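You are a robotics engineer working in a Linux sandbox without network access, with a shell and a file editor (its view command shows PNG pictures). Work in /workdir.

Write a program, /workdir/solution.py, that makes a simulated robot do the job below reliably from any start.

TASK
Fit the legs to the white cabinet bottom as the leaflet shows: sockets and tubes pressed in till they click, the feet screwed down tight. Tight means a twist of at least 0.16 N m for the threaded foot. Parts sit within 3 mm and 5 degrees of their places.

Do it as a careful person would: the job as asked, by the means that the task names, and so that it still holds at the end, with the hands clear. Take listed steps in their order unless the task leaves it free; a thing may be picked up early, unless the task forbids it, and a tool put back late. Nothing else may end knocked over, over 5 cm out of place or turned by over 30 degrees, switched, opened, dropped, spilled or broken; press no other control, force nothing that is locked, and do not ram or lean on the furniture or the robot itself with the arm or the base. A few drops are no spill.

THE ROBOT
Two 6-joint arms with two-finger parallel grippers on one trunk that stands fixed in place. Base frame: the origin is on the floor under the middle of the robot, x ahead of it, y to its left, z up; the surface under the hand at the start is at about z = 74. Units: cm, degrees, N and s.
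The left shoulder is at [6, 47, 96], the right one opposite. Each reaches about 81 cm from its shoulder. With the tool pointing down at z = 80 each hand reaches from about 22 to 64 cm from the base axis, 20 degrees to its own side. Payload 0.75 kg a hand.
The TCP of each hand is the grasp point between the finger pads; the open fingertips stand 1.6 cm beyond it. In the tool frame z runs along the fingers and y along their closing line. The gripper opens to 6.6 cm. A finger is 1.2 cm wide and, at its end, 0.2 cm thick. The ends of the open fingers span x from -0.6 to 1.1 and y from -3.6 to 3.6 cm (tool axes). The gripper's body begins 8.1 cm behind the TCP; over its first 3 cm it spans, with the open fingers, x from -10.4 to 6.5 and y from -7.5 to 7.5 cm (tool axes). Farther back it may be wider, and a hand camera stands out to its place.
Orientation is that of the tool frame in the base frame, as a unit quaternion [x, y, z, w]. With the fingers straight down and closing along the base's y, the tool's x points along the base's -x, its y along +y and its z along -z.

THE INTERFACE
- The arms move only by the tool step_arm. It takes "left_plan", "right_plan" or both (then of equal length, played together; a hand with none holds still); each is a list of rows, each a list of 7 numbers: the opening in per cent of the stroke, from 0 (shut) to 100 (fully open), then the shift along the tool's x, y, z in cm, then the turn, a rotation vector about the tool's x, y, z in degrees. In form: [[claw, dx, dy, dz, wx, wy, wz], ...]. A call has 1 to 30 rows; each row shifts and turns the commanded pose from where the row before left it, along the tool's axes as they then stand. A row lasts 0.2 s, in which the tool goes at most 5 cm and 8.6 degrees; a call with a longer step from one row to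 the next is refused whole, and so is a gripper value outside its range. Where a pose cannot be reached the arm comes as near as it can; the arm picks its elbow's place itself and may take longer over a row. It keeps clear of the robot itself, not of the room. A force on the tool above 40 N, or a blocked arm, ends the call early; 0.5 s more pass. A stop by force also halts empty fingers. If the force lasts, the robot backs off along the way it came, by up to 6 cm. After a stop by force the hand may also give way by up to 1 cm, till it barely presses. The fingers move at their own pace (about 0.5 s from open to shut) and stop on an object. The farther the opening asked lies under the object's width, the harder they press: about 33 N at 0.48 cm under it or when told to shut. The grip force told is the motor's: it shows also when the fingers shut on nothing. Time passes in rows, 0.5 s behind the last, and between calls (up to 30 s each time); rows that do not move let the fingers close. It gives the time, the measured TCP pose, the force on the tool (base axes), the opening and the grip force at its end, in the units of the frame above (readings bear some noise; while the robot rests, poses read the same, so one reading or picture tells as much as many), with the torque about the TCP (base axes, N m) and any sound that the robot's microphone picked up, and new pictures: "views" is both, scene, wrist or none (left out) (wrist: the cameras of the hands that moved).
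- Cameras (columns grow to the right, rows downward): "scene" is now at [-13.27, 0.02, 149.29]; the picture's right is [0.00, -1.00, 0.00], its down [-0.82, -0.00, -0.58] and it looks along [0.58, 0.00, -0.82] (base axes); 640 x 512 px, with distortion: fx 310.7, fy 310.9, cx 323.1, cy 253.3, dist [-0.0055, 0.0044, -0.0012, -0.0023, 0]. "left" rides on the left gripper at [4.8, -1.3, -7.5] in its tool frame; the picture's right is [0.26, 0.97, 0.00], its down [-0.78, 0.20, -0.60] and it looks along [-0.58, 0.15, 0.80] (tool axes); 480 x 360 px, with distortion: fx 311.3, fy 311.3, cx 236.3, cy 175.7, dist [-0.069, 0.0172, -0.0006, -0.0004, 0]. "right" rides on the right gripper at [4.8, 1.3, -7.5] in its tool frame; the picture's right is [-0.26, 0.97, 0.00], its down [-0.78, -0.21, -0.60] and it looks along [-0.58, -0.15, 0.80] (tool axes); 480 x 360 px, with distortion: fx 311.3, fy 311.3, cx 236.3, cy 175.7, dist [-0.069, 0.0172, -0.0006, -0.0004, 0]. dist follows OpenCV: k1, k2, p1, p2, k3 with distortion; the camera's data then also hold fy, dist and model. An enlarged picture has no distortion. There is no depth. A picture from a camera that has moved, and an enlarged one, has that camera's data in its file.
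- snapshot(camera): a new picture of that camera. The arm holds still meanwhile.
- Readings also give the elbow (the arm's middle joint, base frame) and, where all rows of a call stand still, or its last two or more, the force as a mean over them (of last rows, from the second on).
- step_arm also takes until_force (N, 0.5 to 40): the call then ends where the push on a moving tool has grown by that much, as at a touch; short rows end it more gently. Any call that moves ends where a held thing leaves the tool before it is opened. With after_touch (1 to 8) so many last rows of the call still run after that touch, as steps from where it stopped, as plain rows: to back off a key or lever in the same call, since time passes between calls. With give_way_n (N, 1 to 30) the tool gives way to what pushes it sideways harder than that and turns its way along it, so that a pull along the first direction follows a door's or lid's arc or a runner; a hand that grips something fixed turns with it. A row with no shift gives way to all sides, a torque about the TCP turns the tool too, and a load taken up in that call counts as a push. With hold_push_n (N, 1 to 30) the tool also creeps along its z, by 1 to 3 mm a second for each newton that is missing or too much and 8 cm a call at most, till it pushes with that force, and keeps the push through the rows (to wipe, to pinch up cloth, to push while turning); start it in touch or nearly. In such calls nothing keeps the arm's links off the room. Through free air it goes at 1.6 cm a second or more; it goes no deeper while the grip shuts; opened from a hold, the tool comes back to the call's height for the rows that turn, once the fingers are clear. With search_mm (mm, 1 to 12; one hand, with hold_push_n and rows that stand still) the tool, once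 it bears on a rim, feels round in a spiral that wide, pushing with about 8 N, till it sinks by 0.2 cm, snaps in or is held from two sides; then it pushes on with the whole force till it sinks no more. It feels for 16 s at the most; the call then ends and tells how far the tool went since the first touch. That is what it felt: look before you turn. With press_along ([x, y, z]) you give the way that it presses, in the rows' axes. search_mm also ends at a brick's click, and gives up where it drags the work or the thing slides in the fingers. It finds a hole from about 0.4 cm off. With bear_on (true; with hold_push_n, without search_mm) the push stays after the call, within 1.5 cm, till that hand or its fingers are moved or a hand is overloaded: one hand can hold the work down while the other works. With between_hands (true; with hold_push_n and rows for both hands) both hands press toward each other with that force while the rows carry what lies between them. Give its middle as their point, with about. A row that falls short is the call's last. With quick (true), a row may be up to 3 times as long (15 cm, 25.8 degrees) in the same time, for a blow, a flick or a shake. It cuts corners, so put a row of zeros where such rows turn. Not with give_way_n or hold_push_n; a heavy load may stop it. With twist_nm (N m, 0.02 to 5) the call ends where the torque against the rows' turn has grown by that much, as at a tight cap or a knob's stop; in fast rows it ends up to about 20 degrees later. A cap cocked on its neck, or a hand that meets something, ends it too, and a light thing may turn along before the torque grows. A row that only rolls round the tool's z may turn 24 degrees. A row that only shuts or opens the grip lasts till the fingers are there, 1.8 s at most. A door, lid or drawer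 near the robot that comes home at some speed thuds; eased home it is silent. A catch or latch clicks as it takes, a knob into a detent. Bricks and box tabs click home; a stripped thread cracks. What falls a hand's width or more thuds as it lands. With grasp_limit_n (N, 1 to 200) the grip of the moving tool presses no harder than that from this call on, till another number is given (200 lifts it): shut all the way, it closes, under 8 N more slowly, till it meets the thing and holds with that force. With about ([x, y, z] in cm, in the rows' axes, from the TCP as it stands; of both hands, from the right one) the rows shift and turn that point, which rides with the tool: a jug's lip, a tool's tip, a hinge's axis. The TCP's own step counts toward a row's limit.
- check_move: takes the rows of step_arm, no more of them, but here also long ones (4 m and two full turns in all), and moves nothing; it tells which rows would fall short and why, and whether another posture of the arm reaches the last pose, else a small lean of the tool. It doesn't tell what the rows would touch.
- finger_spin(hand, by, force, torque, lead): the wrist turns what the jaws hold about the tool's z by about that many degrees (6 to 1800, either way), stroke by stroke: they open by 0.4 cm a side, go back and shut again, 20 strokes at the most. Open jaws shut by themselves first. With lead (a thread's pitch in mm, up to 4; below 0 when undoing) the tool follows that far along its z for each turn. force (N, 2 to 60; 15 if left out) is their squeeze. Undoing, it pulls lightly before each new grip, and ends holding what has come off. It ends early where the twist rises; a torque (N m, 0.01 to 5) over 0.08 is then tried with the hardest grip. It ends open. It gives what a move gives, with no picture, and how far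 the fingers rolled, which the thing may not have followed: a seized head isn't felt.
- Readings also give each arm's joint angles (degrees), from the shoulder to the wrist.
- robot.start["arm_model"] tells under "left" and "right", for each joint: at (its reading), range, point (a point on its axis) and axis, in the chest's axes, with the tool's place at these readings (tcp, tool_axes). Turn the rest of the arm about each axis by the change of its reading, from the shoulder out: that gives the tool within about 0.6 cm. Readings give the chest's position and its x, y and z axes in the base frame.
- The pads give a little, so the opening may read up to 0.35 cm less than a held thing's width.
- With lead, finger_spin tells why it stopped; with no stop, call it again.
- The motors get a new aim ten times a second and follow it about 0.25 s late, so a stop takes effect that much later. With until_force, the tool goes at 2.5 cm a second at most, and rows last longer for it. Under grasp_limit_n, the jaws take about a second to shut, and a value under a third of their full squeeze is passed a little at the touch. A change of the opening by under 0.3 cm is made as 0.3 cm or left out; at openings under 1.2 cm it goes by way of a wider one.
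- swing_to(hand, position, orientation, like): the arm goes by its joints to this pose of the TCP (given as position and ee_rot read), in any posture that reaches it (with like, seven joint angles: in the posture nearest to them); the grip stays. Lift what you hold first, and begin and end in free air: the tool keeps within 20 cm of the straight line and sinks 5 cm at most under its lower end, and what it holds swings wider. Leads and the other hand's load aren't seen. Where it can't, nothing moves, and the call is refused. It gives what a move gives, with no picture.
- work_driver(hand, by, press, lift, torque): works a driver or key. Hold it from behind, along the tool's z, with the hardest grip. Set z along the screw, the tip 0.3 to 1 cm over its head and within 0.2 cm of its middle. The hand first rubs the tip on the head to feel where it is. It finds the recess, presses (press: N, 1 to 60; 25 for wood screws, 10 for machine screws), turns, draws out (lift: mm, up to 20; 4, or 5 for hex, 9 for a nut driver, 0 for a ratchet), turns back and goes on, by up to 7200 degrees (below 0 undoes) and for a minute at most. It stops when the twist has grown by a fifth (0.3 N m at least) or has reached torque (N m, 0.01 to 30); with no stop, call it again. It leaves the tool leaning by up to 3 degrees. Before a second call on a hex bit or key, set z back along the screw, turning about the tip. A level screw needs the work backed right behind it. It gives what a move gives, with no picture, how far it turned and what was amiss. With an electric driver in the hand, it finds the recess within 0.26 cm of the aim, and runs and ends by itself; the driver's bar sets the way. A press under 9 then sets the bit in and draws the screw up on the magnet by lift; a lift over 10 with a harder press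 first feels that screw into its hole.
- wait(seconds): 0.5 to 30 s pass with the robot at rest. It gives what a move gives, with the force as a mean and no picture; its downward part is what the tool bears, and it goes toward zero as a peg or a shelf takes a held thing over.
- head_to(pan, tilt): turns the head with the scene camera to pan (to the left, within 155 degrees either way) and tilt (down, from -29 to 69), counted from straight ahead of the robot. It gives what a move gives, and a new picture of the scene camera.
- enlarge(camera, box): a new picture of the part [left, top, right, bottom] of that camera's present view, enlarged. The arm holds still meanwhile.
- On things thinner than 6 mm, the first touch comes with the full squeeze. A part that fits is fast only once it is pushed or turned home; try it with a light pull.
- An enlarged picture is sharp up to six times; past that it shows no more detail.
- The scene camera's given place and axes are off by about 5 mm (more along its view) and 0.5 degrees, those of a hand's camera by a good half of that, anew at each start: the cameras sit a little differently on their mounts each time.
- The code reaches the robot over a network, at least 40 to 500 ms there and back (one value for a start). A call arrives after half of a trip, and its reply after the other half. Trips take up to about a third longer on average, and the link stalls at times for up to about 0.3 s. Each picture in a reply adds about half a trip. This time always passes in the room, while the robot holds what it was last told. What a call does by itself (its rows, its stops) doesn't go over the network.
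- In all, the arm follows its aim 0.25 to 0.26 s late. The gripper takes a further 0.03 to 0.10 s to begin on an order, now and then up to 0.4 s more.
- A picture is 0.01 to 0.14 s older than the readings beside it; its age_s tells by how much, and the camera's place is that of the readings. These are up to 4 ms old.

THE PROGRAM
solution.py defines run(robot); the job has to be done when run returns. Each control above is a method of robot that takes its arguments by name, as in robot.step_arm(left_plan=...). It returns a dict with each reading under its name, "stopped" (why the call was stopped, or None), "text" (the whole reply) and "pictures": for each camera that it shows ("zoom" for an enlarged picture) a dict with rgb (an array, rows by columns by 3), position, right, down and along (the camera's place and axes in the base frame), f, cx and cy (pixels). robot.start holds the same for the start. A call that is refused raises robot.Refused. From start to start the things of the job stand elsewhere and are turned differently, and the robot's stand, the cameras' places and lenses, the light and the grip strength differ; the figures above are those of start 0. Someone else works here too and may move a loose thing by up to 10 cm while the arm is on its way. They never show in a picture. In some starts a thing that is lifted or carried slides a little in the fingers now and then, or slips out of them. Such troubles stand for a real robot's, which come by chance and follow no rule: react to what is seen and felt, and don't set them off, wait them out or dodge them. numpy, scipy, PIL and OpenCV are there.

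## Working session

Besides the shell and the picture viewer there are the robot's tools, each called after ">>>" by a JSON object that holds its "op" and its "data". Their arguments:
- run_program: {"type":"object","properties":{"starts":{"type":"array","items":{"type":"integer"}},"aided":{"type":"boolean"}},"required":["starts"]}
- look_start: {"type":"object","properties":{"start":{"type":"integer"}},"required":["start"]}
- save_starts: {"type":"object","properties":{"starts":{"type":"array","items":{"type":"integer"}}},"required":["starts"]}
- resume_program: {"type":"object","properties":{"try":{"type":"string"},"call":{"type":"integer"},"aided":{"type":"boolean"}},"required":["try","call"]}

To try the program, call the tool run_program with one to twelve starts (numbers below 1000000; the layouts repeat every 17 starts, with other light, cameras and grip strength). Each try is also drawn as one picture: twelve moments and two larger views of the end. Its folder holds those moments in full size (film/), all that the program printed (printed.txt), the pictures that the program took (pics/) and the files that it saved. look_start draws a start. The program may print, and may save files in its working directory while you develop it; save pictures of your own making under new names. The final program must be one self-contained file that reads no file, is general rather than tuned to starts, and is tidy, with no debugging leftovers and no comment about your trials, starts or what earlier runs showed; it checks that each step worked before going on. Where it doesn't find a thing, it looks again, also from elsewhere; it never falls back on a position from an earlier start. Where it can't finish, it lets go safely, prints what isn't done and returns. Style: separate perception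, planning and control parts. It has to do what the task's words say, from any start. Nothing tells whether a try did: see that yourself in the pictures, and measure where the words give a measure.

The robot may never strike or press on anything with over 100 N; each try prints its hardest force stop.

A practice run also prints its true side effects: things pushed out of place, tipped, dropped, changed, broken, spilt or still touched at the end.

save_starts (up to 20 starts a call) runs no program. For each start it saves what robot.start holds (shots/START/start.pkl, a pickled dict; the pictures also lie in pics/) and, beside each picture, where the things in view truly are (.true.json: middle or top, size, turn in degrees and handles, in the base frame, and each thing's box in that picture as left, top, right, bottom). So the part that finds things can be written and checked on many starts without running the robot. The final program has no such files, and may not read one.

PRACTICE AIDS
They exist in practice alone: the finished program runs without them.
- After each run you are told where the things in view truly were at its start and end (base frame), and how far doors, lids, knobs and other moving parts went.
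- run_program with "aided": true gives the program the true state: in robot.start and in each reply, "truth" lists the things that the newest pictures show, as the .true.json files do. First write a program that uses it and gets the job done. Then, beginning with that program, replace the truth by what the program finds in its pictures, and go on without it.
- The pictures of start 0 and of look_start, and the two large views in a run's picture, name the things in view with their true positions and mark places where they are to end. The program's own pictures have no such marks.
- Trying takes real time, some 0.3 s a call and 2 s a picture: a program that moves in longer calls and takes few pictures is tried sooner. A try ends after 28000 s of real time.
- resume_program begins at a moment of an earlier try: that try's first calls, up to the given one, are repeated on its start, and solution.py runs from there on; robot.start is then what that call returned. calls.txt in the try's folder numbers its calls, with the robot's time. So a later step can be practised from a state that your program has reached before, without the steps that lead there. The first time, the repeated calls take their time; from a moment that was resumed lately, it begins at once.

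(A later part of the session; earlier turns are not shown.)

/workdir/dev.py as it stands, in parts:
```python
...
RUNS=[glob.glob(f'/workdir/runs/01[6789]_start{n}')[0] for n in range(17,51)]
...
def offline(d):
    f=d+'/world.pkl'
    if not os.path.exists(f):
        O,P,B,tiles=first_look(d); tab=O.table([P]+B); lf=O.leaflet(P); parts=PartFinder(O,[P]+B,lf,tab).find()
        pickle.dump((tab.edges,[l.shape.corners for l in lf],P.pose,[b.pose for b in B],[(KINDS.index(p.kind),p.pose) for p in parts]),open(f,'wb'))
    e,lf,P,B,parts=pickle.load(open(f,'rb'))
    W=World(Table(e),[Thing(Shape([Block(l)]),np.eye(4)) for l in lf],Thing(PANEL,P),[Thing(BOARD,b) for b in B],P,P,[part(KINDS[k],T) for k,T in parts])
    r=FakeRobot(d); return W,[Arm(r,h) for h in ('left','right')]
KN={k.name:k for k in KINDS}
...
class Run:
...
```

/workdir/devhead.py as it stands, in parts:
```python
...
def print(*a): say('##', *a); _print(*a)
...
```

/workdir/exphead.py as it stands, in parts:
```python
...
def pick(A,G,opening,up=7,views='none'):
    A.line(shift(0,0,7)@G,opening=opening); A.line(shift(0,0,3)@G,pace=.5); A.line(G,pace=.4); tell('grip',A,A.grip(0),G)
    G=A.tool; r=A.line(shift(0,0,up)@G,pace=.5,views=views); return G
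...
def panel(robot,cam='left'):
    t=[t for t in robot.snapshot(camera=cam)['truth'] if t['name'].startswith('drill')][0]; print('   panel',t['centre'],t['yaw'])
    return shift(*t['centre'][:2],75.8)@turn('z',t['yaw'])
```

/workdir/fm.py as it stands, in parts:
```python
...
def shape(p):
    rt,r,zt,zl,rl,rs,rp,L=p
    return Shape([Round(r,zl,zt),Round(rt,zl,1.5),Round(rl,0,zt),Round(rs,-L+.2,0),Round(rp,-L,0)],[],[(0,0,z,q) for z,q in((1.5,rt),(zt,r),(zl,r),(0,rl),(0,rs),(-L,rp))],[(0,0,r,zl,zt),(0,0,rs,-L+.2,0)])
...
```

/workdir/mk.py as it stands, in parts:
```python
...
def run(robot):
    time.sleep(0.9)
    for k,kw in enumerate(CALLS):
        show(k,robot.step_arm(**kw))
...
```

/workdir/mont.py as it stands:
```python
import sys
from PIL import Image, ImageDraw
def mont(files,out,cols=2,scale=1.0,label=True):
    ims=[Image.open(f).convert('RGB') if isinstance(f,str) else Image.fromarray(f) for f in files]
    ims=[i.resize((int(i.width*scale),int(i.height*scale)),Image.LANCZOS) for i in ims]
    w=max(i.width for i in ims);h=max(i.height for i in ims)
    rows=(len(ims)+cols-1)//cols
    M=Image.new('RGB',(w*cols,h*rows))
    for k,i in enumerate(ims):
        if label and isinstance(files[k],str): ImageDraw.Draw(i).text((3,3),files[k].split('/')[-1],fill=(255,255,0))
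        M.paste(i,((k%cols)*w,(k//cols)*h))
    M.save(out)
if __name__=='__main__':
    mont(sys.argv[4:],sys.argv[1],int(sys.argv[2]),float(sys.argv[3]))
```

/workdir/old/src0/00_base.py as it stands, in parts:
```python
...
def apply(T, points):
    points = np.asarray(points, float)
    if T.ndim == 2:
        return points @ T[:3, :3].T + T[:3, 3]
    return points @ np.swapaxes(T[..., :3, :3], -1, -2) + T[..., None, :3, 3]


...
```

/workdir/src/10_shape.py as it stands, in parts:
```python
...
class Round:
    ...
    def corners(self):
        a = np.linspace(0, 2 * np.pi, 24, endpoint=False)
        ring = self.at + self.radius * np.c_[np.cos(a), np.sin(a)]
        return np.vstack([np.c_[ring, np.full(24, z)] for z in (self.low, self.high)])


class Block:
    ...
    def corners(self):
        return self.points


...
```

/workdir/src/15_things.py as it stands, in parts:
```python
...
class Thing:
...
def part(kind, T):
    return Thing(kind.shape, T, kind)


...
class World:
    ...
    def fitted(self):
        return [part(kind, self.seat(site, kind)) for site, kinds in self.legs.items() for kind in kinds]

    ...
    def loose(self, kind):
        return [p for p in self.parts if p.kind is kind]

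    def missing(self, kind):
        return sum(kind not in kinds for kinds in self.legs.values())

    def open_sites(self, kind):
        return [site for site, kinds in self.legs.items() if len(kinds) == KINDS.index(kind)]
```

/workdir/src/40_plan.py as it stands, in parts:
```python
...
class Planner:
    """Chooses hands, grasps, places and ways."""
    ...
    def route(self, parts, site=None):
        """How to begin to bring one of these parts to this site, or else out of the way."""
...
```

```bash
cd /workdir; cat devlog.py devhead.py dev.py ed.py show.py ov.py t2.py t3.py tr.py tt.py; ls runs; ls runs/025*
```

```text
class Logged:
    def __init__(s, robot):
        s.r=robot; s.log=[('start',{},s.strip(robot.start))]; s.start=robot.start; s.Refused=robot.Refused
    def strip(s,r):
        d=dict(r)
        if 'pictures' in d: d['pictures']={c:{k:v for k,v in p.items() if k!='rgb'} for c,p in (d['pictures'] or {}).items()}
        return d
    def __getattr__(s,name):
        def f(**kw):
            try: r=getattr(s.r,name)(**kw)
            except s.Refused as e:
                s.log.append((name,kw,{'refused':str(e)})); raise
            s.log.append((name,kw,s.strip(r))); return r
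        return f
    def save(s):
        import pickle; pickle.dump(s.log,open('log.pkl','wb'))
import pickle, time, traceback
np.set_printoptions(precision=2, suppress=True, linewidth=200)
DEV = dict(robot=None, trace=[], setbacks=0, n=0)
def now():
    for _, _, r in DEV['robot'].log[::-1]:
        if 'time' in r: return r['time']
def say(*a):
    if DEV['robot']: DEV.setdefault('out', open('dev.txt', 'a')).write(f"{len(DEV['robot'].log)-1:4d} {now():6.0f} " + ' '.join(map(str, a)) + '\n'); DEV['out'].flush()
_print = print
def print(*a): say('##', *a); _print(*a)
def setback():
    DEV['setbacks'] += 1
    if DEV['setbacks'] > MAX_SETBACKS: raise SystemExit('too many setbacks')
def trace(label, picture=None, things=(), screens=(), **data):
    if not DEV['robot']: return
    n = len(DEV['robot'].log) - 1
    DEV['trace'].append(dict(n=n, label=label, camera=picture and picture.camera, things=[(t.kind and t.kind.name, t.pose) for t in things],
                             screens=[(t.kind.name if t.kind else 'panel' if t.shape is PANEL else 'board' if t.shape is BOARD else t.shape.corners, t.pose) for t in screens], **data))
_run = run
def run(robot):
    DEV['robot'] = robot = Logged(robot); t0 = time.time()
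    try: _run(robot)
    except SystemExit as e: print(e)
    except Exception: print(traceback.format_exc())
    finally:
        robot.save(); pickle.dump(DEV['trace'], open('trace.pkl', 'wb')); print('real', round(time.time() - t0), 'sim', now())
import glob,json,pickle,os,sys,time
for _f in sorted(glob.glob('/workdir/src/[0-9]*.py')): exec(compile(open(_f).read(),_f,'exec'))
from mont import mont
def say(*a): print(*a)
def trace(*a,**k): pass
np.set_printoptions(precision=2,suppress=True,linewidth=200)
def load(f):
    raw=json.load(open(f.replace('.png','.json'))); raw['rgb']=cv2.imread(f)[...,::-1]
    return Picture.of(raw)
def draw(pic,sights,x,scale=1,gamma=1.0):
    im=np.ascontiguousarray(cv2.resize((255*(pic.rgb/255)**gamma).astype(np.uint8),None,fx=scale,fy=scale,interpolation=cv2.INTER_CUBIC))
    for s in sights:
        _,px,_=s.samples(x); sup=s.support(x)
        for p,w in zip(px,sup):
            cv2.circle(im,tuple(np.round(((p+.5)*scale-.5)*16).astype(int)),int(10*scale**.5),(0,255,0) if w>.4 else (255,0,0),-1,cv2.LINE_AA,4)
    return im
def toolpose(r,h): return pose(Rotation.from_quat(r[h+'_ee_rot']).as_matrix(),r[h+'_position'])
def q6(r,h): return np.array(r[h+'_joint angles'])[[0,1,3,4,5,6]]
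def pics_of(run):
    """log entries with their picture files attached"""
    L=pickle.load(open(run+'/log.pkl','rb'))
    files={c:sorted(glob.glob(f'{run}/pics/*_{c}.png'),key=lambda f:int(os.path.basename(f).split('_')[0])) for c in ('left','right','scene','zoom')}
    for name,kw,r in L:
        for c,p in (r.get('pictures') or {}).items():
            p['file']=files[c].pop(0) if files[c] else None
    return L
def qfine(K,r,h,told=None,mount=None):
    q=q6(r,h).astype(float); T=toolpose(r,h); w=np.r_[[1/.006]*3,[1/.04]*3]
    if told is not None: T=pose((told@inverse(mount))[:3,:3],T[:3,3]); w[3:]=1/.01
    J=K.jacobian(q).copy(); J[:3]*=np.pi/180
    A=np.vstack([J*w[:,None],np.eye(6)/.03]); b=np.r_[offset(K.tool(q),T)*w,np.zeros(6)]
    return q+np.linalg.lstsq(A,b,rcond=None)[0]
def calibs():
    D=pickle.load(open('/workdir/cal1.pkl','rb')); out={}
    for run,(st,rows) in D.items():
        for h in ('left','right'):
            K=Kinematics(st['arm_model'][h],np.array([0,0,96.]))
            rr=[r for r in rows if r['h']==h and r['score']>.55]
            Ms=[inverse(toolpose(r['r'],h))@r['told'] for r in rr]
            M=pose(Rotation.from_matrix([m[:3,:3] for m in Ms]).mean().as_matrix(),np.mean([m[:3,3] for m in Ms],0))
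            C=Calibration(K,M); qs=[qfine(K,r['r'],h,r['told'],M) for r in rr]
            W=[np.linalg.cholesky(np.linalg.inv(np.linalg.inv(r['info'])+np.diag([.02]*3+[.04]*3)**2)).T for r in rr]
            res=lambda x:np.concatenate([w@offset(C.camera(q,x),r['true']) for w,q,r in zip(W,qs,rr)]+[x/C.DOUBT])
            C.x=least_squares(res,C.x,loss='soft_l1').x; out[int(run.split('start')[1]),h]=C
    return out
def all_truth(d):
    n=int(d.split('start')[1]); out={}
    for f in glob.glob(f'/workdir/shots/{n%17}/pics/*.true.json'):
        for t in json.load(open(f))['things']: out[t['name'],tuple(t['centre'])]=t
    for t in pickle.load(open(d+'/log.pkl','rb'))[0][2].get('truth',[]): out[t['name'],tuple(t['centre'])]=t
    return list(out.values())
def mosaic(d): return overhead([load(f) for f in sorted(glob.glob(d+'/pics/*zoom.png'))[:4]])
RUNS=[glob.glob(f'/workdir/runs/01[6789]_start{n}')[0] for n in range(17,51)]
def tiles_of(d): return [load(f) for f in sorted(glob.glob(d+'/pics/*zoom.png'))[:4]]
def first_look(d):
    tiles=tiles_of(d)
    for it in range(2):
        O=Overview(tiles); P=O.panel(); B=O.boards(); e=camera_error(O.picture,[P]+B)
        for t in tiles: t.camera=nudge(t.camera,e)
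    O=Overview(tiles); return O,O.panel(),O.boards(),tiles
class FakeRobot:
    def __init__(s,d):
        s.start=pickle.load(open(d+'/log.pkl','rb'))[0][2]
        for c,p in s.start['pictures'].items(): p['rgb']=np.zeros((8,8,3),np.uint8)
def offline(d):
    f=d+'/world.pkl'
    if not os.path.exists(f):
        O,P,B,tiles=first_look(d); tab=O.table([P]+B); lf=O.leaflet(P); parts=PartFinder(O,[P]+B,lf,tab).find()
        pickle.dump((tab.edges,[l.shape.corners for l in lf],P.pose,[b.pose for b in B],[(KINDS.index(p.kind),p.pose) for p in parts]),open(f,'wb'))
    e,lf,P,B,parts=pickle.load(open(f,'rb'))
    W=World(Table(e),[Thing(Shape([Block(l)]),np.eye(4)) for l in lf],Thing(PANEL,P),[Thing(BOARD,b) for b in B],P,P,[part(KINDS[k],T) for k,T in parts])
    r=FakeRobot(d); return W,[Arm(r,h) for h in ('left','right')]
KN={k.name:k for k in KINDS}
def thing_of(n,T):
    if isinstance(n,np.ndarray): return Thing(Shape([Block(n)]),T)
    if n in KN: return part(KN[n],T)
    return Thing(BOARD if n=='board' else PANEL,T)
class Run:
    def __init__(s,d):
        d=str(d)
        if not d.startswith('runs'): a,b=d.split(':'); d=f'runs/{int(a):03d}_start{b}'
        s.d=d; s.L=pics_of(d); s.T=pickle.load(open(d+'/trace.pkl','rb'))
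    def pic(s,t):
        p=load(list(s.L[t['n']][2]['pictures'].values())[0]['file']); p.camera=t['camera']; return p
    def get(s,n,label=None): return [t for t in s.T if t['n']==n and t['camera'] is not None and label in(None,t['label'])]
    def show(s,n,scale=1,gamma=.6,label=None):
        ts=s.get(n,label); p=s.pic(ts[0]); S=[]
        for t in ts:
            th=[thing_of(*a) for a in t['things']]
            S+=[sight_of(p,a,lambda x:x,[thing_of(*b) for b in t['screens']]+[b for b in th[1:] if b is not a],7) for a in th]
        return draw(p,S,np.zeros(6),scale,gamma)
    def truth(s,n): return s.L[n][2].get('truth',[])
def aims_of(R):
    """per call: (index, hand, q before, q after, aim before, aim after, rows)"""
    st=R.L[0][2]; K={h:Kinematics(st['arm_model'][h],np.array(st['chest position'])) for h in ('left','right')}
    T={}; q={}; out=[]
    for i,(name,kw,r) in enumerate(R.L):
        for h in K:
            if h+'_position' not in r: continue
            qn=qfine(K[h],r,h)
            if name=='swing_to' and kw['hand']==h: T[h]=pose(Rotation.from_quat(kw['orientation']).as_matrix(),kw['position'])
            elif name=='step_arm' and h+'_plan' in kw and T.get(h) is not None:
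                a0=K[h].joints(T[h])
                for row in kw[h+'_plan']: T[h]=T[h]@pose(spin(row[4:]),row[1:4])
                if r['stopped'] or any('out of reach' in k for k in r): T[h]=None
                else: out.append((i,h,q[h],qn,a0,K[h].joints(T[h]),len(kw[h+'_plan'])))
            q[h]=qn
    return out
def sub(f,a,b):
    s=open('/workdir/src/'+f).read(); assert s.count(a)==1,(f,s.count(a),a); open('/workdir/src/'+f,'w').write(s.replace(a,b))
def between(f,a,b,new):
    """replaces from the start of a up to the start of b (b=None: the end)"""
    s=open('/workdir/src/'+f).read(); assert s.count(a)==1,(f,s.count(a),a); i=s.index(a); j=len(s) if b is None else s.index(b,i)
    open('/workdir/src/'+f,'w').write(s[:i]+new+s[j:])
from dev import *
ims=[]
for a in sys.argv[3:]:
    if ':' in a: R=Run(a)
    else: ims.append(R.show(int(a),float(sys.argv[2])))
mont(ims,'v/a.png',int(sys.argv[1]))
from dev import *
ims=[]
for a in sys.argv[1:]:
    if ':' in a: R=Run(a); continue
    n=int(a); k=max(i for i in range(n+1) if R.L[i][0]=='enlarge')
    O=Overview([load(list(R.L[i][2]['pictures'].values())[0]['file']) for i in (k-2,k-1,k)])
    ims.append(O.picture.rgb.clip(0,255).astype(np.uint8)[50:600,100:1300])
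cv2.imwrite('v/a.png',np.vstack(ims)[...,::-1])
from dev import *
for d in [RUNS[int(a)] for a in sys.argv[1:]]:
    W,arms=offline(d); PL=Planner(W,arms); t0=time.time(); out=[]
    J=Job.__new__(Job); J.world,J.planner,J.arms=W,PL,arms
    W.parts=[p for k in KINDS for p in W.loose(k)[:4]]
    for kind in KINDS:
        for n in range(4):
            s=''
            if kind is FOOT and n==3:
                k,site=min(J.handles(),key=lambda h:PL.top_hold(*h).cost); pk=PL.top_hold(k,site); pk.arm.q=pk.arm.cal.joints(pk.tool)
                W.panel=Thing(PANEL,PL.home_place(pk.arm)); s+=f"home{offset(W.home,W.panel.pose)[[0,1,5]].round()}"
            for hop in range(6):
                site=J.next_site(kind); R=J.next_route(kind,site); pk=R.pick; cands=W.loose(kind)
                if not np.isfinite(pk.cost):
                    s+='FAIL'+str([(c.middle.round(1).tolist(),int(c.tilt)) for c in cands])+str(PL.reach(W.panel.pose,site).round()); W.legs[site].append(kind); W.parts.remove(cands[0]); break
                pk.arm.q=pk.arm.cal.joints(pk.tool)
                if pk.roll.any(): s+=f'R{length(pk.roll):.1f}'+('!' if PL.straddle(pk.arm,pk.thing) is None else '')
                W.parts.remove(pk.thing)
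                pl=PL.best_place(pk.arm,kind,inverse(pk.grasp),R.targets); T=pl.pose
                s+=f"{pk.arm.name[0]}{pk.cost:.0f}"+('n' if pk.opening<openings(kind)[0] else '')
                if pl.target.site:
                    W.legs[site].append(kind)
                    if kind is SOCKET and n==0:
                        P0=W.panel.pose; pk.arm.q=pk.arm.cal.joints(T@pk.grasp); t1=time.time(); W.panel=Thing(PANEL,PL.working_place(pk.arm)); s+=f" drag{offset(P0,W.panel.pose)[[0,1,5]].round()} {[int(PL.reach(W.panel.pose,s).min()) for s in SITES]} {time.time()-t1:.0f}s"
                    if kind is FOOT:
                        a,sw=PL.strokes(W.seat(site,FOOT)); s+=f"[{5*len(sw)},{lean(sw[0]):.0f}]"
                    break
                W.staged=part(kind,T); W.parts.append(W.staged); s+='L' if W.parts[-1].tilt>5 else 'U'
            else: s+='LOOP'; W.legs[site].append(kind); W.parts.remove(cands[0])
            out.append(s)
    print(int(d[-2:])%17,round(time.time()-t0),' '.join(out),flush=True)
# regression of find_part on wrist looks with truth
from dev import *
import multiprocessing as mp
NAMES={'socket':'leg socket','tube':'leg tube','foot':'threaded foot'}
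def one(d):
    R=Run(d); out=[]
    for t in R.T:
        if t['label']!='part': continue
        kind=KN[t['kind']]; exp=part(kind,t['expected'])
        tr=[x for x in R.truth(t['n']) if x['name']==NAMES[kind.name]]
        if not tr: continue
        tr=min(tr,key=lambda x:length(exp.middle-x['centre']))
        scr=[thing_of(*b) for b in t['screens']]; scr=[s for s in scr if not(s.kind and length(s.middle-exp.middle)<2)]
        old=thing_of(*t['things'][0]); t0=time.time()
        seen,score=find_part(R.pic(t),exp,scr,[s for s in scr if s.shape in (PANEL,BOARD)])
        bad=abs(seen.tilt-tr['tilt'])>6 or abs(seen.middle[2]-tr['centre'][2])>.45
        badold=abs(old.tilt-tr['tilt'])>9 or abs(old.middle[2]-tr['centre'][2])>.45
        out.append((bad,badold,f"{d[5:]} {t['n']} {kind.name} true {tr['centre']} {tr['tilt']} | exp {exp.tilt:.0f} | old {old.middle-tr['centre']} {old.tilt:.0f} | new {seen.middle-tr['centre']} {seen.tilt:.0f} s {score:.2f} flip {angle(seen.pose[:3,2],old.pose[:3,2]):.0f} t {time.time()-t0:.1f}",angle(seen.pose[:3,2],old.pose[:3,2])>20))
    return out
ds=[d for p in sys.argv[1:] for d in sorted(glob.glob(f'runs/0{p}_*')) if os.path.exists(d+'/trace.pkl')]
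with mp.Pool(2) as P: res=sum(P.map(one,ds,1),[])
for b,bo,s,f in res:
    if b or bo or f: print('BAD' if b else 'ok ',s)
print(len(res),'bad',sum(r[0] for r in res),'old bad',sum(r[1] for r in res))
from dev import *
R=Run(sys.argv[1]); a,b=int(sys.argv[2]),int(sys.argv[3]); name=sys.argv[4] if len(sys.argv)>4 else 'foot'
for i in range(a,b+1):
    n,kw,r=R.L[i]
    h='left' if 'left_plan' in kw else 'right' if 'right_plan' in kw else kw.get('hand')
    rows=kw.get(f'{h}_plan',[])
    s=f"{i} {r.get('time')} {n} {h} rows {len(rows)} claw {rows[0][0] if rows else 0:.0f} { {k:v for k,v in kw.items() if 'plan' not in k and k in('grasp_limit_n','twist_nm')} }"
    if h and 'refused' not in r: s+=f" p {r[h+'_position']} q6 {r[h+'_joint angles'][6]} gap {r[h+'_finger_gap']} gf {r[h+'_finger_force']} F {r[h+'_force']} M {r[h+'_wrist_torque']}"
    print(s, r.get('heard') or '', (r.get('stopped') or '')[:50])
    t=[(t['centre'],t.get('turn')) for t in r.get('truth',[]) if name in t['name'] and 'board' not in t['name']]
    if t and r.get('pictures'): print('      ',t)
from dev import *
R=Run(sys.argv[1]); a,b=int(sys.argv[2]),int(sys.argv[3]); names=sys.argv[4:]
last={}
for i in range(a,b+1):
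    n,kw,r=R.L[i]
    if not r.get('pictures'): continue
    out=[]
    for t in r.get('truth',[]):
        if any(k in t['name'] for k in names):
            key=(t['name'],tuple(t['centre']),t.get('yaw'),t.get('tilt'))
            if key not in last: out.append(f"{t['name'][-12:]} {t['centre']} yaw {t.get('yaw')} tilt {t.get('tilt')}")
            last[key]=1
    if out: print(i,r.get('time'),'; '.join(out))
002_start1
003_start0
004_start15
004_start3
004_start6
005_start0
006_start0
007_start0
007_start14
007_start17
008_start0
008_start14
008_start17
009_start0
010_start0
011_start0
012_start0
013_start0
014_start0
015_start0
016_start17
016_start18
016_start19
016_start20
016_start21
016_start22
016_start23
016_start24
016_start25
016_start26
016_start27
016_start28
017_start29
017_start30
017_start31
017_start32
017_start33
018_start34
018_start35
018_start36
018_start37
018_start38
018_start39
018_start40
018_start41
018_start42
019_start43
019_start44
019_start45
019_start46
019_start47
019_start48
019_start49
019_start50
020_start0
020_start1
020_start3
020_start6
021_start0
021_start3
022_start17
022_start18
022_start19
022_start20
023_start23
023_start27
023_start31
023_start32
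024_start21
024_start22
024_start24
024_start25
024_start26
024_start28
024_start29
024_start30
025_start17
025_start19
025_start23
025_start24
025_start29
025_start30
025_start32
025_start33
026_start23
027_start23
runs/025_start17:
calls.txt
dev.txt
film.png
log.pkl
printed.txt
solution.py
trace.pkl

runs/025_start19:
calls.txt
dev.txt
film.png
log.pkl
printed.txt
solution.py
trace.pkl

runs/025_start23:
calls.txt
dev.txt
film.png
log.pkl
printed.txt
solution.py
trace.pkl

runs/025_start24:
calls.txt
dev.txt
film.png
log.pkl
printed.txt
solution.py
trace.pkl

runs/025_start29:
calls.txt
dev.txt
film.png
log.pkl
printed.txt
solution.py
trace.pkl

runs/025_start30:
calls.txt
dev.txt
film.png
log.pkl
printed.txt
solution.py
trace.pkl

runs/025_start32:
calls.txt
dev.txt
film.png
log.pkl
printed.txt
solution.py
trace.pkl

runs/025_start33:
calls.txt
dev.txt
film.png
log.pkl
printed.txt
solution.py
trace.pkl
```

```bash
cd /workdir; for s in 17 19 24 29 30 32 33; do echo == $s; grep -n -E "goal|slide|##" runs/025_start$s/dev.txt | grep -v "is fast" | cut -c1-170 | head -24; done
```

```text
== 17
48:  87    176    goal [-10.   0.   0.   0.   0.   0.]
49:  88    180    slide [ 0.42  0.26 -0.28  0.19  0.08  0.98] F [10.2 -9.1 -7. ]
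51:  90    181    goal [-1.   1.5  0.   0.   0.  -8. ]
52:  91    183    slide [-0.1  -0.26 -0.07 -0.08 -0.14 -0.05] F [  8.2 -12.   -5.9]
54:  93    185    goal [ 0. -0.  0.  0.  0. -8.]
55:  94    187    slide [-0.1  -0.06  0.01  0.05  0.16  1.12] F [-0.4 -2.9 -0.7]
65: 112    214 ## the socket cannot be put in as it is held
410: 581    997    goal [ 4.  3.  0. -0. -0.  8.]
411: 582    998    slide [-0.53 -0.03 -0.02 -0.25  0.43 -0.66] F [-12.  -13.3   2.6]
413: 584   1000    goal [-1.  0.  0. -0. -0.  8.]
414: 585   1002    slide [ 0.15 -0.16  0.03 -0.02 -0.11 -2.15] F [ 9.9 13.3 -3.2]
416: 587   1004    goal [-1.  0.  0. -0. -0.  8.]
417: 588   1006    slide [ 0.19 -0.12 -0.02  0.29 -0.03 -2.38] F [ 9.6 12.2 -3.4]
419: 590   1008    goal [-1.  -1.5  0.  -0.   0.   8. ]
420: 591   1010    slide [-0.05  0.15 -0.01  0.44 -0.07 -0.89] F [ 6.3  9.7 -5.1]
538: 792   1459    goal [  8.67  -2.06   0.     0.    -0.   -11.33]
539: 793   1462    slide [-0.74  0.6  -0.05  0.05  0.3   2.31] F [-13.7  -9.7   2.2]
541: 795   1464    goal [ 1.2  -1.09  0.    0.   -0.   -3.34]
542: 796   1465    slide [-0.58  0.51  0.    0.02  0.15  2.7 ] F [-12.9  -9.6  -2.8]
544: 798   1467    goal [ 1.06 -1.06  0.    0.   -0.   -3.35]
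545: 799   1468    slide [-0.58  0.5  -0.01  0.07  0.03  2.58] F [ 6.6 12.5  1. ]
547: 801   1470    goal [ 1.06 -1.04  0.    0.    0.   -3.35]
548: 802   1471    slide [-0.57  0.51 -0.02  0.06  0.03  2.34] F [ 4.8 10.2  2.4]
600: 886   1654 ## all four legs are fitted
== 19
61:  93    176    goal [-10.    4.5   0.    0.    0.    0. ]
62:  94    180    slide [ 0.13 -0.06 -0.14 -0.17  0.09  0.7 ] F [ 9.9 -6.2 -7.9]
64:  96    181    goal [-1.  0.  0. -0. -0. -8.]
65:  97    183    slide [ 0.04 -0.12  0.02 -0.33  0.08  1.66] F [ 9.  -6.6 -7.9]
259: 378    602 ## the tube slipped out of the right hand
511: 783   1458    goal [ 8.91 -6.29  0.   -0.   -0.   -2.08]
512: 784   1461    slide [-0.27  0.13 -0.01  0.43  0.36 -0.35] F [-13.   10.3   3.1]
580: 898   1696 ## all four legs are fitted
581: 898   1696 ## real 3273 sim 1696.0
== 24
46:  81    195    goal [-9.  -1.5  0.  -0.  -0.   8. ]
47:  82    198    slide [ 0.26  0.07 -0.16 -0.02  0.   -1.02] F [ 9.2  7.4 -8.8]
49:  84    200    goal [-1.  0.  0. -0. -0.  8.]
50:  85    202    slide [ 0.12  0.14 -0.03  0.21 -0.27 -1.48] F [ 7.3  9.2 -4.8]
52:  87    204    goal [-1.   1.5  0.   0.   0.   0. ]
53:  88    206    slide [ 0.13 -0.26 -0.01 -0.08  0.04 -1.31] F [-4.3 -9.9  0.7]
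186: 294    607 ## the right hand did not get hold of the tube
196: 317    664 ## the right hand did not get hold of the tube
206: 340    720 ## the right hand did not get hold of the tube
211: 351    752    goal [-2.   7.5  0.   0.   0.   0. ]
212: 352    755    slide [ 0.76 -0.58 -0.32 -0.69 -0.17 -1.02] F [ -6.6 -21.3   0.4]
320: 533   1129 ## no grasp was found for the foot
478: 790   1776    goal [ 9.46 -4.63  0.    0.    0.    5.34]
479: 791   1780    slide [-0.54  0.35 -0.18 -0.29  0.6   2.12] F [-12.4  -5.8  -1.8]
481: 793   1782    goal [  2.26  -1.62   0.    -0.    -0.   -10.4 ]
482: 794   1786    slide [-0.42  0.32 -0.02 -0.15  0.47  2.53] F [-13.6  -6.3  -0.4]
484: 796   1788    goal [ 1.95 -1.54  0.   -0.   -0.   -8.95]
485: 797   1792    slide [-0.26  0.31  0.01  0.11  0.05  2.37] F [-0.9  1.5 -3.6]
487: 799   1794    goal [ 1.44 -1.34  0.   -0.   -0.   -7.21]
488: 800   1796    slide [-0.21  0.32 -0.06 -0.06  0.11  3.26] F [ 5.6  7.9 -2. ]
539: 884   1988 ## all four legs are fitted
540: 884   1988 ## real 3853 sim 1988.3
== 29
48:  82    194    goal [-9.  0.  0.  0.  0.  0.]
49:  83    198    slide [ 0.51  0.41 -0.26  0.63  0.2   1.08] F [ 10.4 -14.7  -6.8]
51:  85    200    goal [-1.   1.5  0.  -0.  -0.  -8. ]
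52:  86    202    slide [-0.11 -0.12 -0.   -0.07  0.3   0.47] F [  6.8 -15.6  -5.5]
266: 404    813 ## no tube can be brought to its place
269: 407    813 ## no tube can be brought to its place
272: 410    813 ## no tube can be brought to its place
279: 426    899 ## no tube can be brought to its place
282: 429    899 ## no tube can be brought to its place
285: 432    899 ## no tube can be brought to its place
292: 448    986 ## no tube can be brought to its place
295: 451    986 ## no tube can be brought to its place
298: 454    986 ## no tube can be brought to its place
305: 470   1077 ## no tube can be brought to its place
308: 473   1077 ## no tube can be brought to its place
309: 473   1077 ## too many setbacks
310: 473   1077 ## real 2163 sim 1076.8
== 30
47:  80    152    goal [-8.  -1.5  0.   0.   0.   8. ]
48:  81    155    slide [ 0.39  0.2   0.    0.2  -0.1   1.06] F [ 8.4 -5.6 -4.9]
462: 685   1219    goal [ 7.7   0.51  0.   -0.    0.   -9.01]
463: 686   1222    slide [-0.66 -0.3   0.03 -0.32  0.41  1.47] F [-13.8  12.9   1.3]
465: 688   1223    goal [ 1.41 -0.28  0.   -0.    0.   -4.21]
466: 689   1225    slide [-0.66 -0.3  -0.01  0.06  0.62  1.43] F [-13.4  13.9   1. ]
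468: 691   1227    goal [ 1.45 -0.31  0.   -0.    0.   -4.33]
469: 692   1228    slide [-0.67 -0.31 -0.01  0.2   0.52  1.5 ] F [-14.6  14.1   1.4]
471: 694   1230    goal [ 1.44 -0.3   0.   -0.    0.   -4.32]
472: 695   1231    slide [-0.68 -0.31 -0.01  0.11  0.46  1.64] F [-7.3  2.7  4.6]
522: 779   1419 ## all four legs are fitted
523: 779   1419 ## real 2836 sim 1419.0
== 32
46:  80    161    goal [-10.   0.   0.   0.   0.   0.]
47:  81    165    slide [ 0.41  0.19  0.17  0.1  -0.22  1.02] F [ 10.4 -16.1 -10.1]
49:  83    166    goal [ 1.  -1.5  0.   0.   0.   8. ]
50:  84    168    slide [-0.19 -0.19  0.66 -0.09 -0.34 -0.93] F [-8.9 16.6 -3.5]
414: 602    972 ## the foot did not go in
425: 627   1018 ## the foot cannot be put in as it is held
440: 659   1076 ## no grasp was found for the foot
445: 670   1101    goal [-1.   7.5  0.  -0.  -0.  -8. ]
446: 671   1104    slide [ 0.33 -0.4  -0.04 -0.68  0.16 -1.19] F [ -7.6 -13.3   2. ]
615: 927   1683 ## the foot is not in its place
630: 959   1739    goal [ 9.19 -6.74  0.    0.   -0.   -1.61]
631: 960   1742    slide [-0.62  0.62 -0.01  0.27  0.06  2.11] F [-12.6  -4.7   1.8]
633: 962   1744    goal [ 1.02 -0.94  0.    0.    0.   -2.48]
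634: 963   1745    slide [-0.59  0.61 -0.    0.02  0.33  2.29] F [-15.7  -6.8   2.2]
636: 965   1747    goal [ 1.03 -0.96  0.   -0.    0.   -2.54]
637: 966   1748    slide [-0.61  0.62 -0.    0.01  0.17  2.34] F [-14.2  -5.    1.2]
639: 968   1750    goal [ 1.02 -0.94  0.    0.    0.   -2.51]
640: 969   1751    slide [-0.57  0.61 -0.02 -0.02  0.31  2.29] F [-15.6  -6.8   2.2]
691:1052   1932 ## all four legs are fitted
692:1052   1932 ## real 3881 sim 1932.5
== 33
44:  78    164    goal [-13.   0.   0.   0.   0.   0.]
45:  79    168    slide [ 0.2   0.35 -0.32  0.64  0.17  0.8 ] F [ 8.9 -9.  -9.3]
474: 736   1449    goal [11.04 -0.51  0.    0.   -0.   -2.8 ]
475: 737   1453    slide [-0.99 -0.45 -0.   -0.4   0.85  0.56] F [-19.1  20.3   1. ]
527: 821   1633 ## all four legs are fitted
528: 821   1633 ## real 3229 sim 1633.3
```

```bash
cd /workdir; grep -n -B3 -A3 -E "goal" runs/025_start29/dev.txt | cut -c1-170 | head -60; python3 tt.py 25:29 0 200 bottom
```

```text
45-  81    193    ! snap None
46-  81    193    press 25 [0.02 0.12 2.5 ] F [ 19. -23.  25.]
47-  82    194 ## socket 1 is fast
48:  82    194    goal [-9.  0.  0.  0.  0.  0.]
49-  83    198    slide [ 0.51  0.41 -0.26  0.63  0.2   1.08] F [ 10.4 -14.7  -6.8]
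50-  85    200    panel 0.82 moved [-0.06  0.08 -0.03  0.01  0.13  7.17]
51:  85    200    goal [-1.   1.5  0.  -0.  -0.  -8. ]
52-  86    202    slide [-0.11 -0.12 -0.   -0.07  0.3   0.47] F [  6.8 -15.6  -5.5]
53-  88    204    panel 0.82 moved [ 0.02 -0.02  0.02 -0.05 -0.04  1.27]
54-  92    211    panel 0.82 moved [-0.01  0.   -0.02  0.06  0.01 -0.02]
0 0.0 binet bottom [50.0, -10.1, 74.9] yaw -91.0 tilt 0
85 199.9 binet bottom [42.6, -8.5, 74.9] yaw -83.0 tilt 0
88 204.3 binet bottom [41.7, -6.8, 74.9] yaw -89.0 tilt 0
127 277.0 binet bottom [41.5, -6.8, 74.9] yaw -89.0 tilt 0
```

```bash
cd /workdir; sed -n 255,285p runs/025_start29/dev.txt | cut -c1-170; cat > w.py <<'EOF'
from dev import *
def world_at(run, n):
    """the world of a run at call n, from its trace (boards from the cached first look of the layout)"""
    R=Run(run); st=int(run.split(':')[1]); W,arms=offline(RUNS[st%17])
    t=[t for t in R.T if t['label']=='survey' and t['n']<=n][-1]
    W.panel=Thing(PANEL,t['panel']); W.bench=W.panel.pose
    txt=[l for l in open(R.d+'/dev.txt') if int(l.split()[0])<=n] if True else []
    site=None
    for l in txt:
        if ' to (' in l: site=eval(l.split(' to ')[1].split(' by')[0])
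        if 'is fast' in l: W.legs[site].append(KN[l.split()[3]])
    found=[part(KN[k],T) for k,T,s in t['parts']]
    W.parts=[p for kind in KINDS for p in [p for p in found if p.kind is kind][:W.missing(kind)]]
    return W,arms,R
def sketch(W,name='v/a.png',extra=(),scale=12):
    im=np.full((int(60*scale),int(110*scale),3),235,np.uint8)
    def px(P): return np.round(np.c_[(55-P[:,1])*scale,(78-P[:,0])*scale]).astype(np.int32)
    for t,c in [(t,(150,110,70)) for t in W.boards]+[(W.panel,(255,255,255))]+[(t,(90,90,90)) for t in W.fitted()]+[(t,(40,40,200)) for t in W.parts]:
        for s in t.shape.solids: cv2.fillConvexPoly(im,cv2.convexHull(px(apply(t.pose,s.corners()))),c)
        cv2.polylines(im,[cv2.convexHull(px(t.corners))],True,(0,0,0),1)
    for t in extra: cv2.polylines(im,[cv2.convexHull(px(t.corners))],True,(200,0,0),1)
    if name: cv2.imwrite(name,im[...,::-1])
    return im
EOF
cat > e2.py <<'EOF'
from w import *
W,arms,R=world_at('25:29',410); PL=Planner(W,arms)
print(W.legs.keys(),[[k.name for k in v] for v in W.legs.values()],[(p.kind.name,p.middle,p.tilt) for p in W.parts])
sketch(W)
t0=time.time(); print(PL.route(W.loose(TUBE),W.open_sites(TUBE)[0]).pick.cost,time.time()-t0)
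EOF
python3 e2.py
```

```text
 390    794    press 6 [-0.01  0.22  7.43] F [ 2.5  3.3 14. ]
 391    795    press 12 [-0.    0.2   7.42] F [ 6.5 11.1 18.6]
 392    796    press 17 [-0.05  0.14  7.41] F [ 0.2  0.2 20.5]
 393    797    press 21 [-0.07  0.14  7.39] F [ 0.6  0.4 23.6]
 394    798    ! snap None
 394    798    press 25 [-0.05  0.14  7.35] F [ 9.1 15.2 22.9]
 395    800 ## tube 3 is fast
 399    806    panel 0.78 moved [-0.09 -0.08  0.03 -0.06  0.08  0.22]
 399    806    height 0.70 miss [-0.04  0.02 -0.04] tilt 0.6 upright True
 404    813    slab 1.79 moved [-0.02  0.01  0.02  0.15  0.08  0.02]
 404    813 tube at [51.33  9.19 75.9 ] tilt 93 to (-9.0, 7.8) by left cost inf
 404    813 ## no tube can be brought to its place
 407    813    slab 1.79 moved [-0. -0.  0.  0.  0. -0.]
 407    813 tube at [51.33  9.18 75.9 ] tilt 93 to (-9.0, 7.8) by left cost inf
 407    813 ## no tube can be brought to its place
 410    813    slab 1.79 moved [ 0.  0.  0.  0.  0. -0.]
 410    813 tube at [51.34  9.19 75.89] tilt 93 to (-9.0, 7.8) by left cost inf
 410    813 ## no tube can be brought to its place
 413    813    slab 1.79 moved [-0. -0.  0.  0.  0. -0.]
 415    884    panel 0.77 moved [ 0.01 -0.01 -0.02 -0.02 -0.12  0.03]
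 415    884    height 0.72 miss [-0.05  0.01 -0.08] tilt 0.7 upright True
 417    887    at grasp [-0.01 -0.02  0.04  0.07 -0.26  0.29] F [3.4 2.  3.5]
 426    899    slab 1.79 moved [-0.02  0.01  0.04  0.02  0.12 -0.08]
 426    899 tube at [51.24  9.19 75.91] tilt 89 to (-9.0, 7.8) by left cost inf
 426    899 ## no tube can be brought to its place
 429    899    slab 1.79 moved [0. 0. 0. 0. 0. 0.]
 429    899 tube at [51.23  9.19 75.91] tilt 89 to (-9.0, 7.8) by left cost inf
 429    899 ## no tube can be brought to its place
 432    899    slab 1.79 moved [-0. -0.  0.  0.  0.  0.]
 432    899 tube at [51.23  9.18 75.91] tilt 89 to (-9.0, 7.8) by left cost inf
 432    899 ## no tube can be brought to its placeTraceback (most recent call last):
  File "/workdir/e2.py", line 2, in <module>
    W,arms,R=world_at('25:29',410); PL=Planner(W,arms)
             ~~~~~~~~^^^^^^^^^^^^^
  File "/workdir/w.py", line 4, in world_at
    R=Run(run); st=int(run.split(':')[1]); W,arms=offline(RUNS[st%17])
                                                  ~~~~~~~^^^^^^^^^^^^^
  File "/workdir/dev.py", line 68, in offline
    O,P,B,tiles=first_look(d); tab=O.table([P]+B); lf=O.leaflet(P); parts=PartFinder(O,[P]+B,lf,tab).find()
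                ~~~~~~~~~~^^^
  File "/workdir/dev.py", line 58, in first_look
    O=Overview(tiles); P=O.panel(); B=O.boards(); e=camera_error(O.picture,[P]+B)
  File "/workdir/src/35_scene.py", line 48, in __init__
    self.picture = picture = overhead(tiles)
                             ~~~~~~~~^^^^^^^
  File "/workdir/src/35_scene.py", line 11, in overhead
    eye = tiles[0].eye
          ~~~~~^^^
IndexError: list index out of range
```

View /workdir/v/a.png

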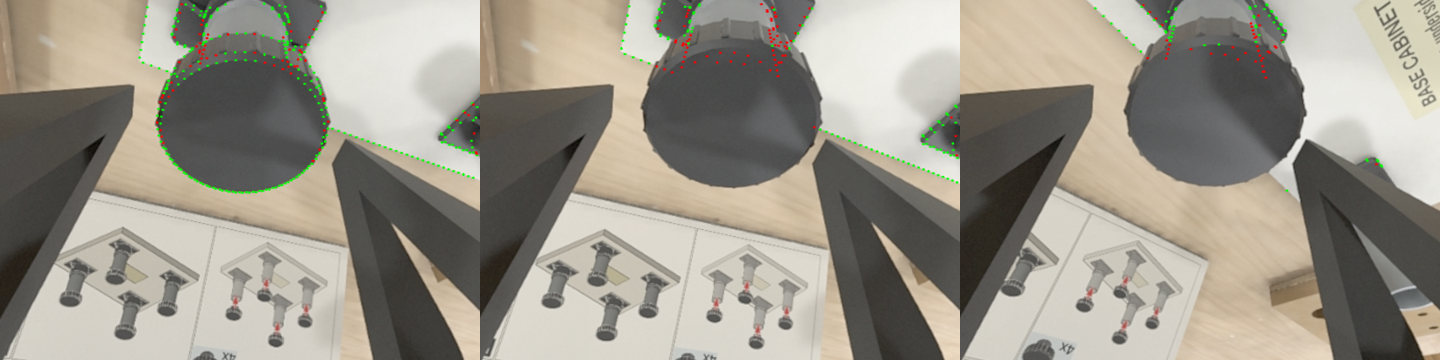

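```bash
cd /workdir; ls runs/*/world.pkl | tr '\n' ' '; sed -i 's/RUNS\[st%17\]/RUNS[17+st%17]/' w.py; python3 e2.py
```

```text
runs/016_start17/world.pkl runs/016_start20/world.pkl runs/018_start34/world.pkl runs/018_start35/world.pkl runs/018_start36/world.pkl runs/018_start37/world.pkl runs/018_start38/world.pkl runs/018_start39/world.pkl runs/018_start40/world.pkl runs/018_start41/world.pkl runs/018_start42/world.pkl runs/019_start43/world.pkl runs/019_start44/world.pkl runs/019_start45/world.pkl runs/019_start46/world.pkl runs/019_start47/world.pkl runs/019_start48/world.pkl runs/019_start49/world.pkl runs/019_start50/world.pkl dict_keys([(-9.0, -7.8), (-9.0, 7.8), (9.0, -7.8), (9.0, 7.8)]) [['socket', 'tube'], ['socket'], ['socket', 'tube'], ['socket', 'tube']] [('tube', array([51.34,  9.19, 75.89]), np.float64(92.61812894819859)), ('foot', array([ 44.78, -54.7 ,  75.51]), np.float64(0.26634845706185784)), ('foot', array([ 51.06, -35.91,  76.7 ]), np.float64(0.35628453598559634)), ('foot', array([ 52.5 , -27.99,  75.88]), np.float64(49.65911462650522)), ('foot', array([ 67.63, -44.76,  75.88]), np.float64(50.57938901134229))]
inf 4.838586330413818
```

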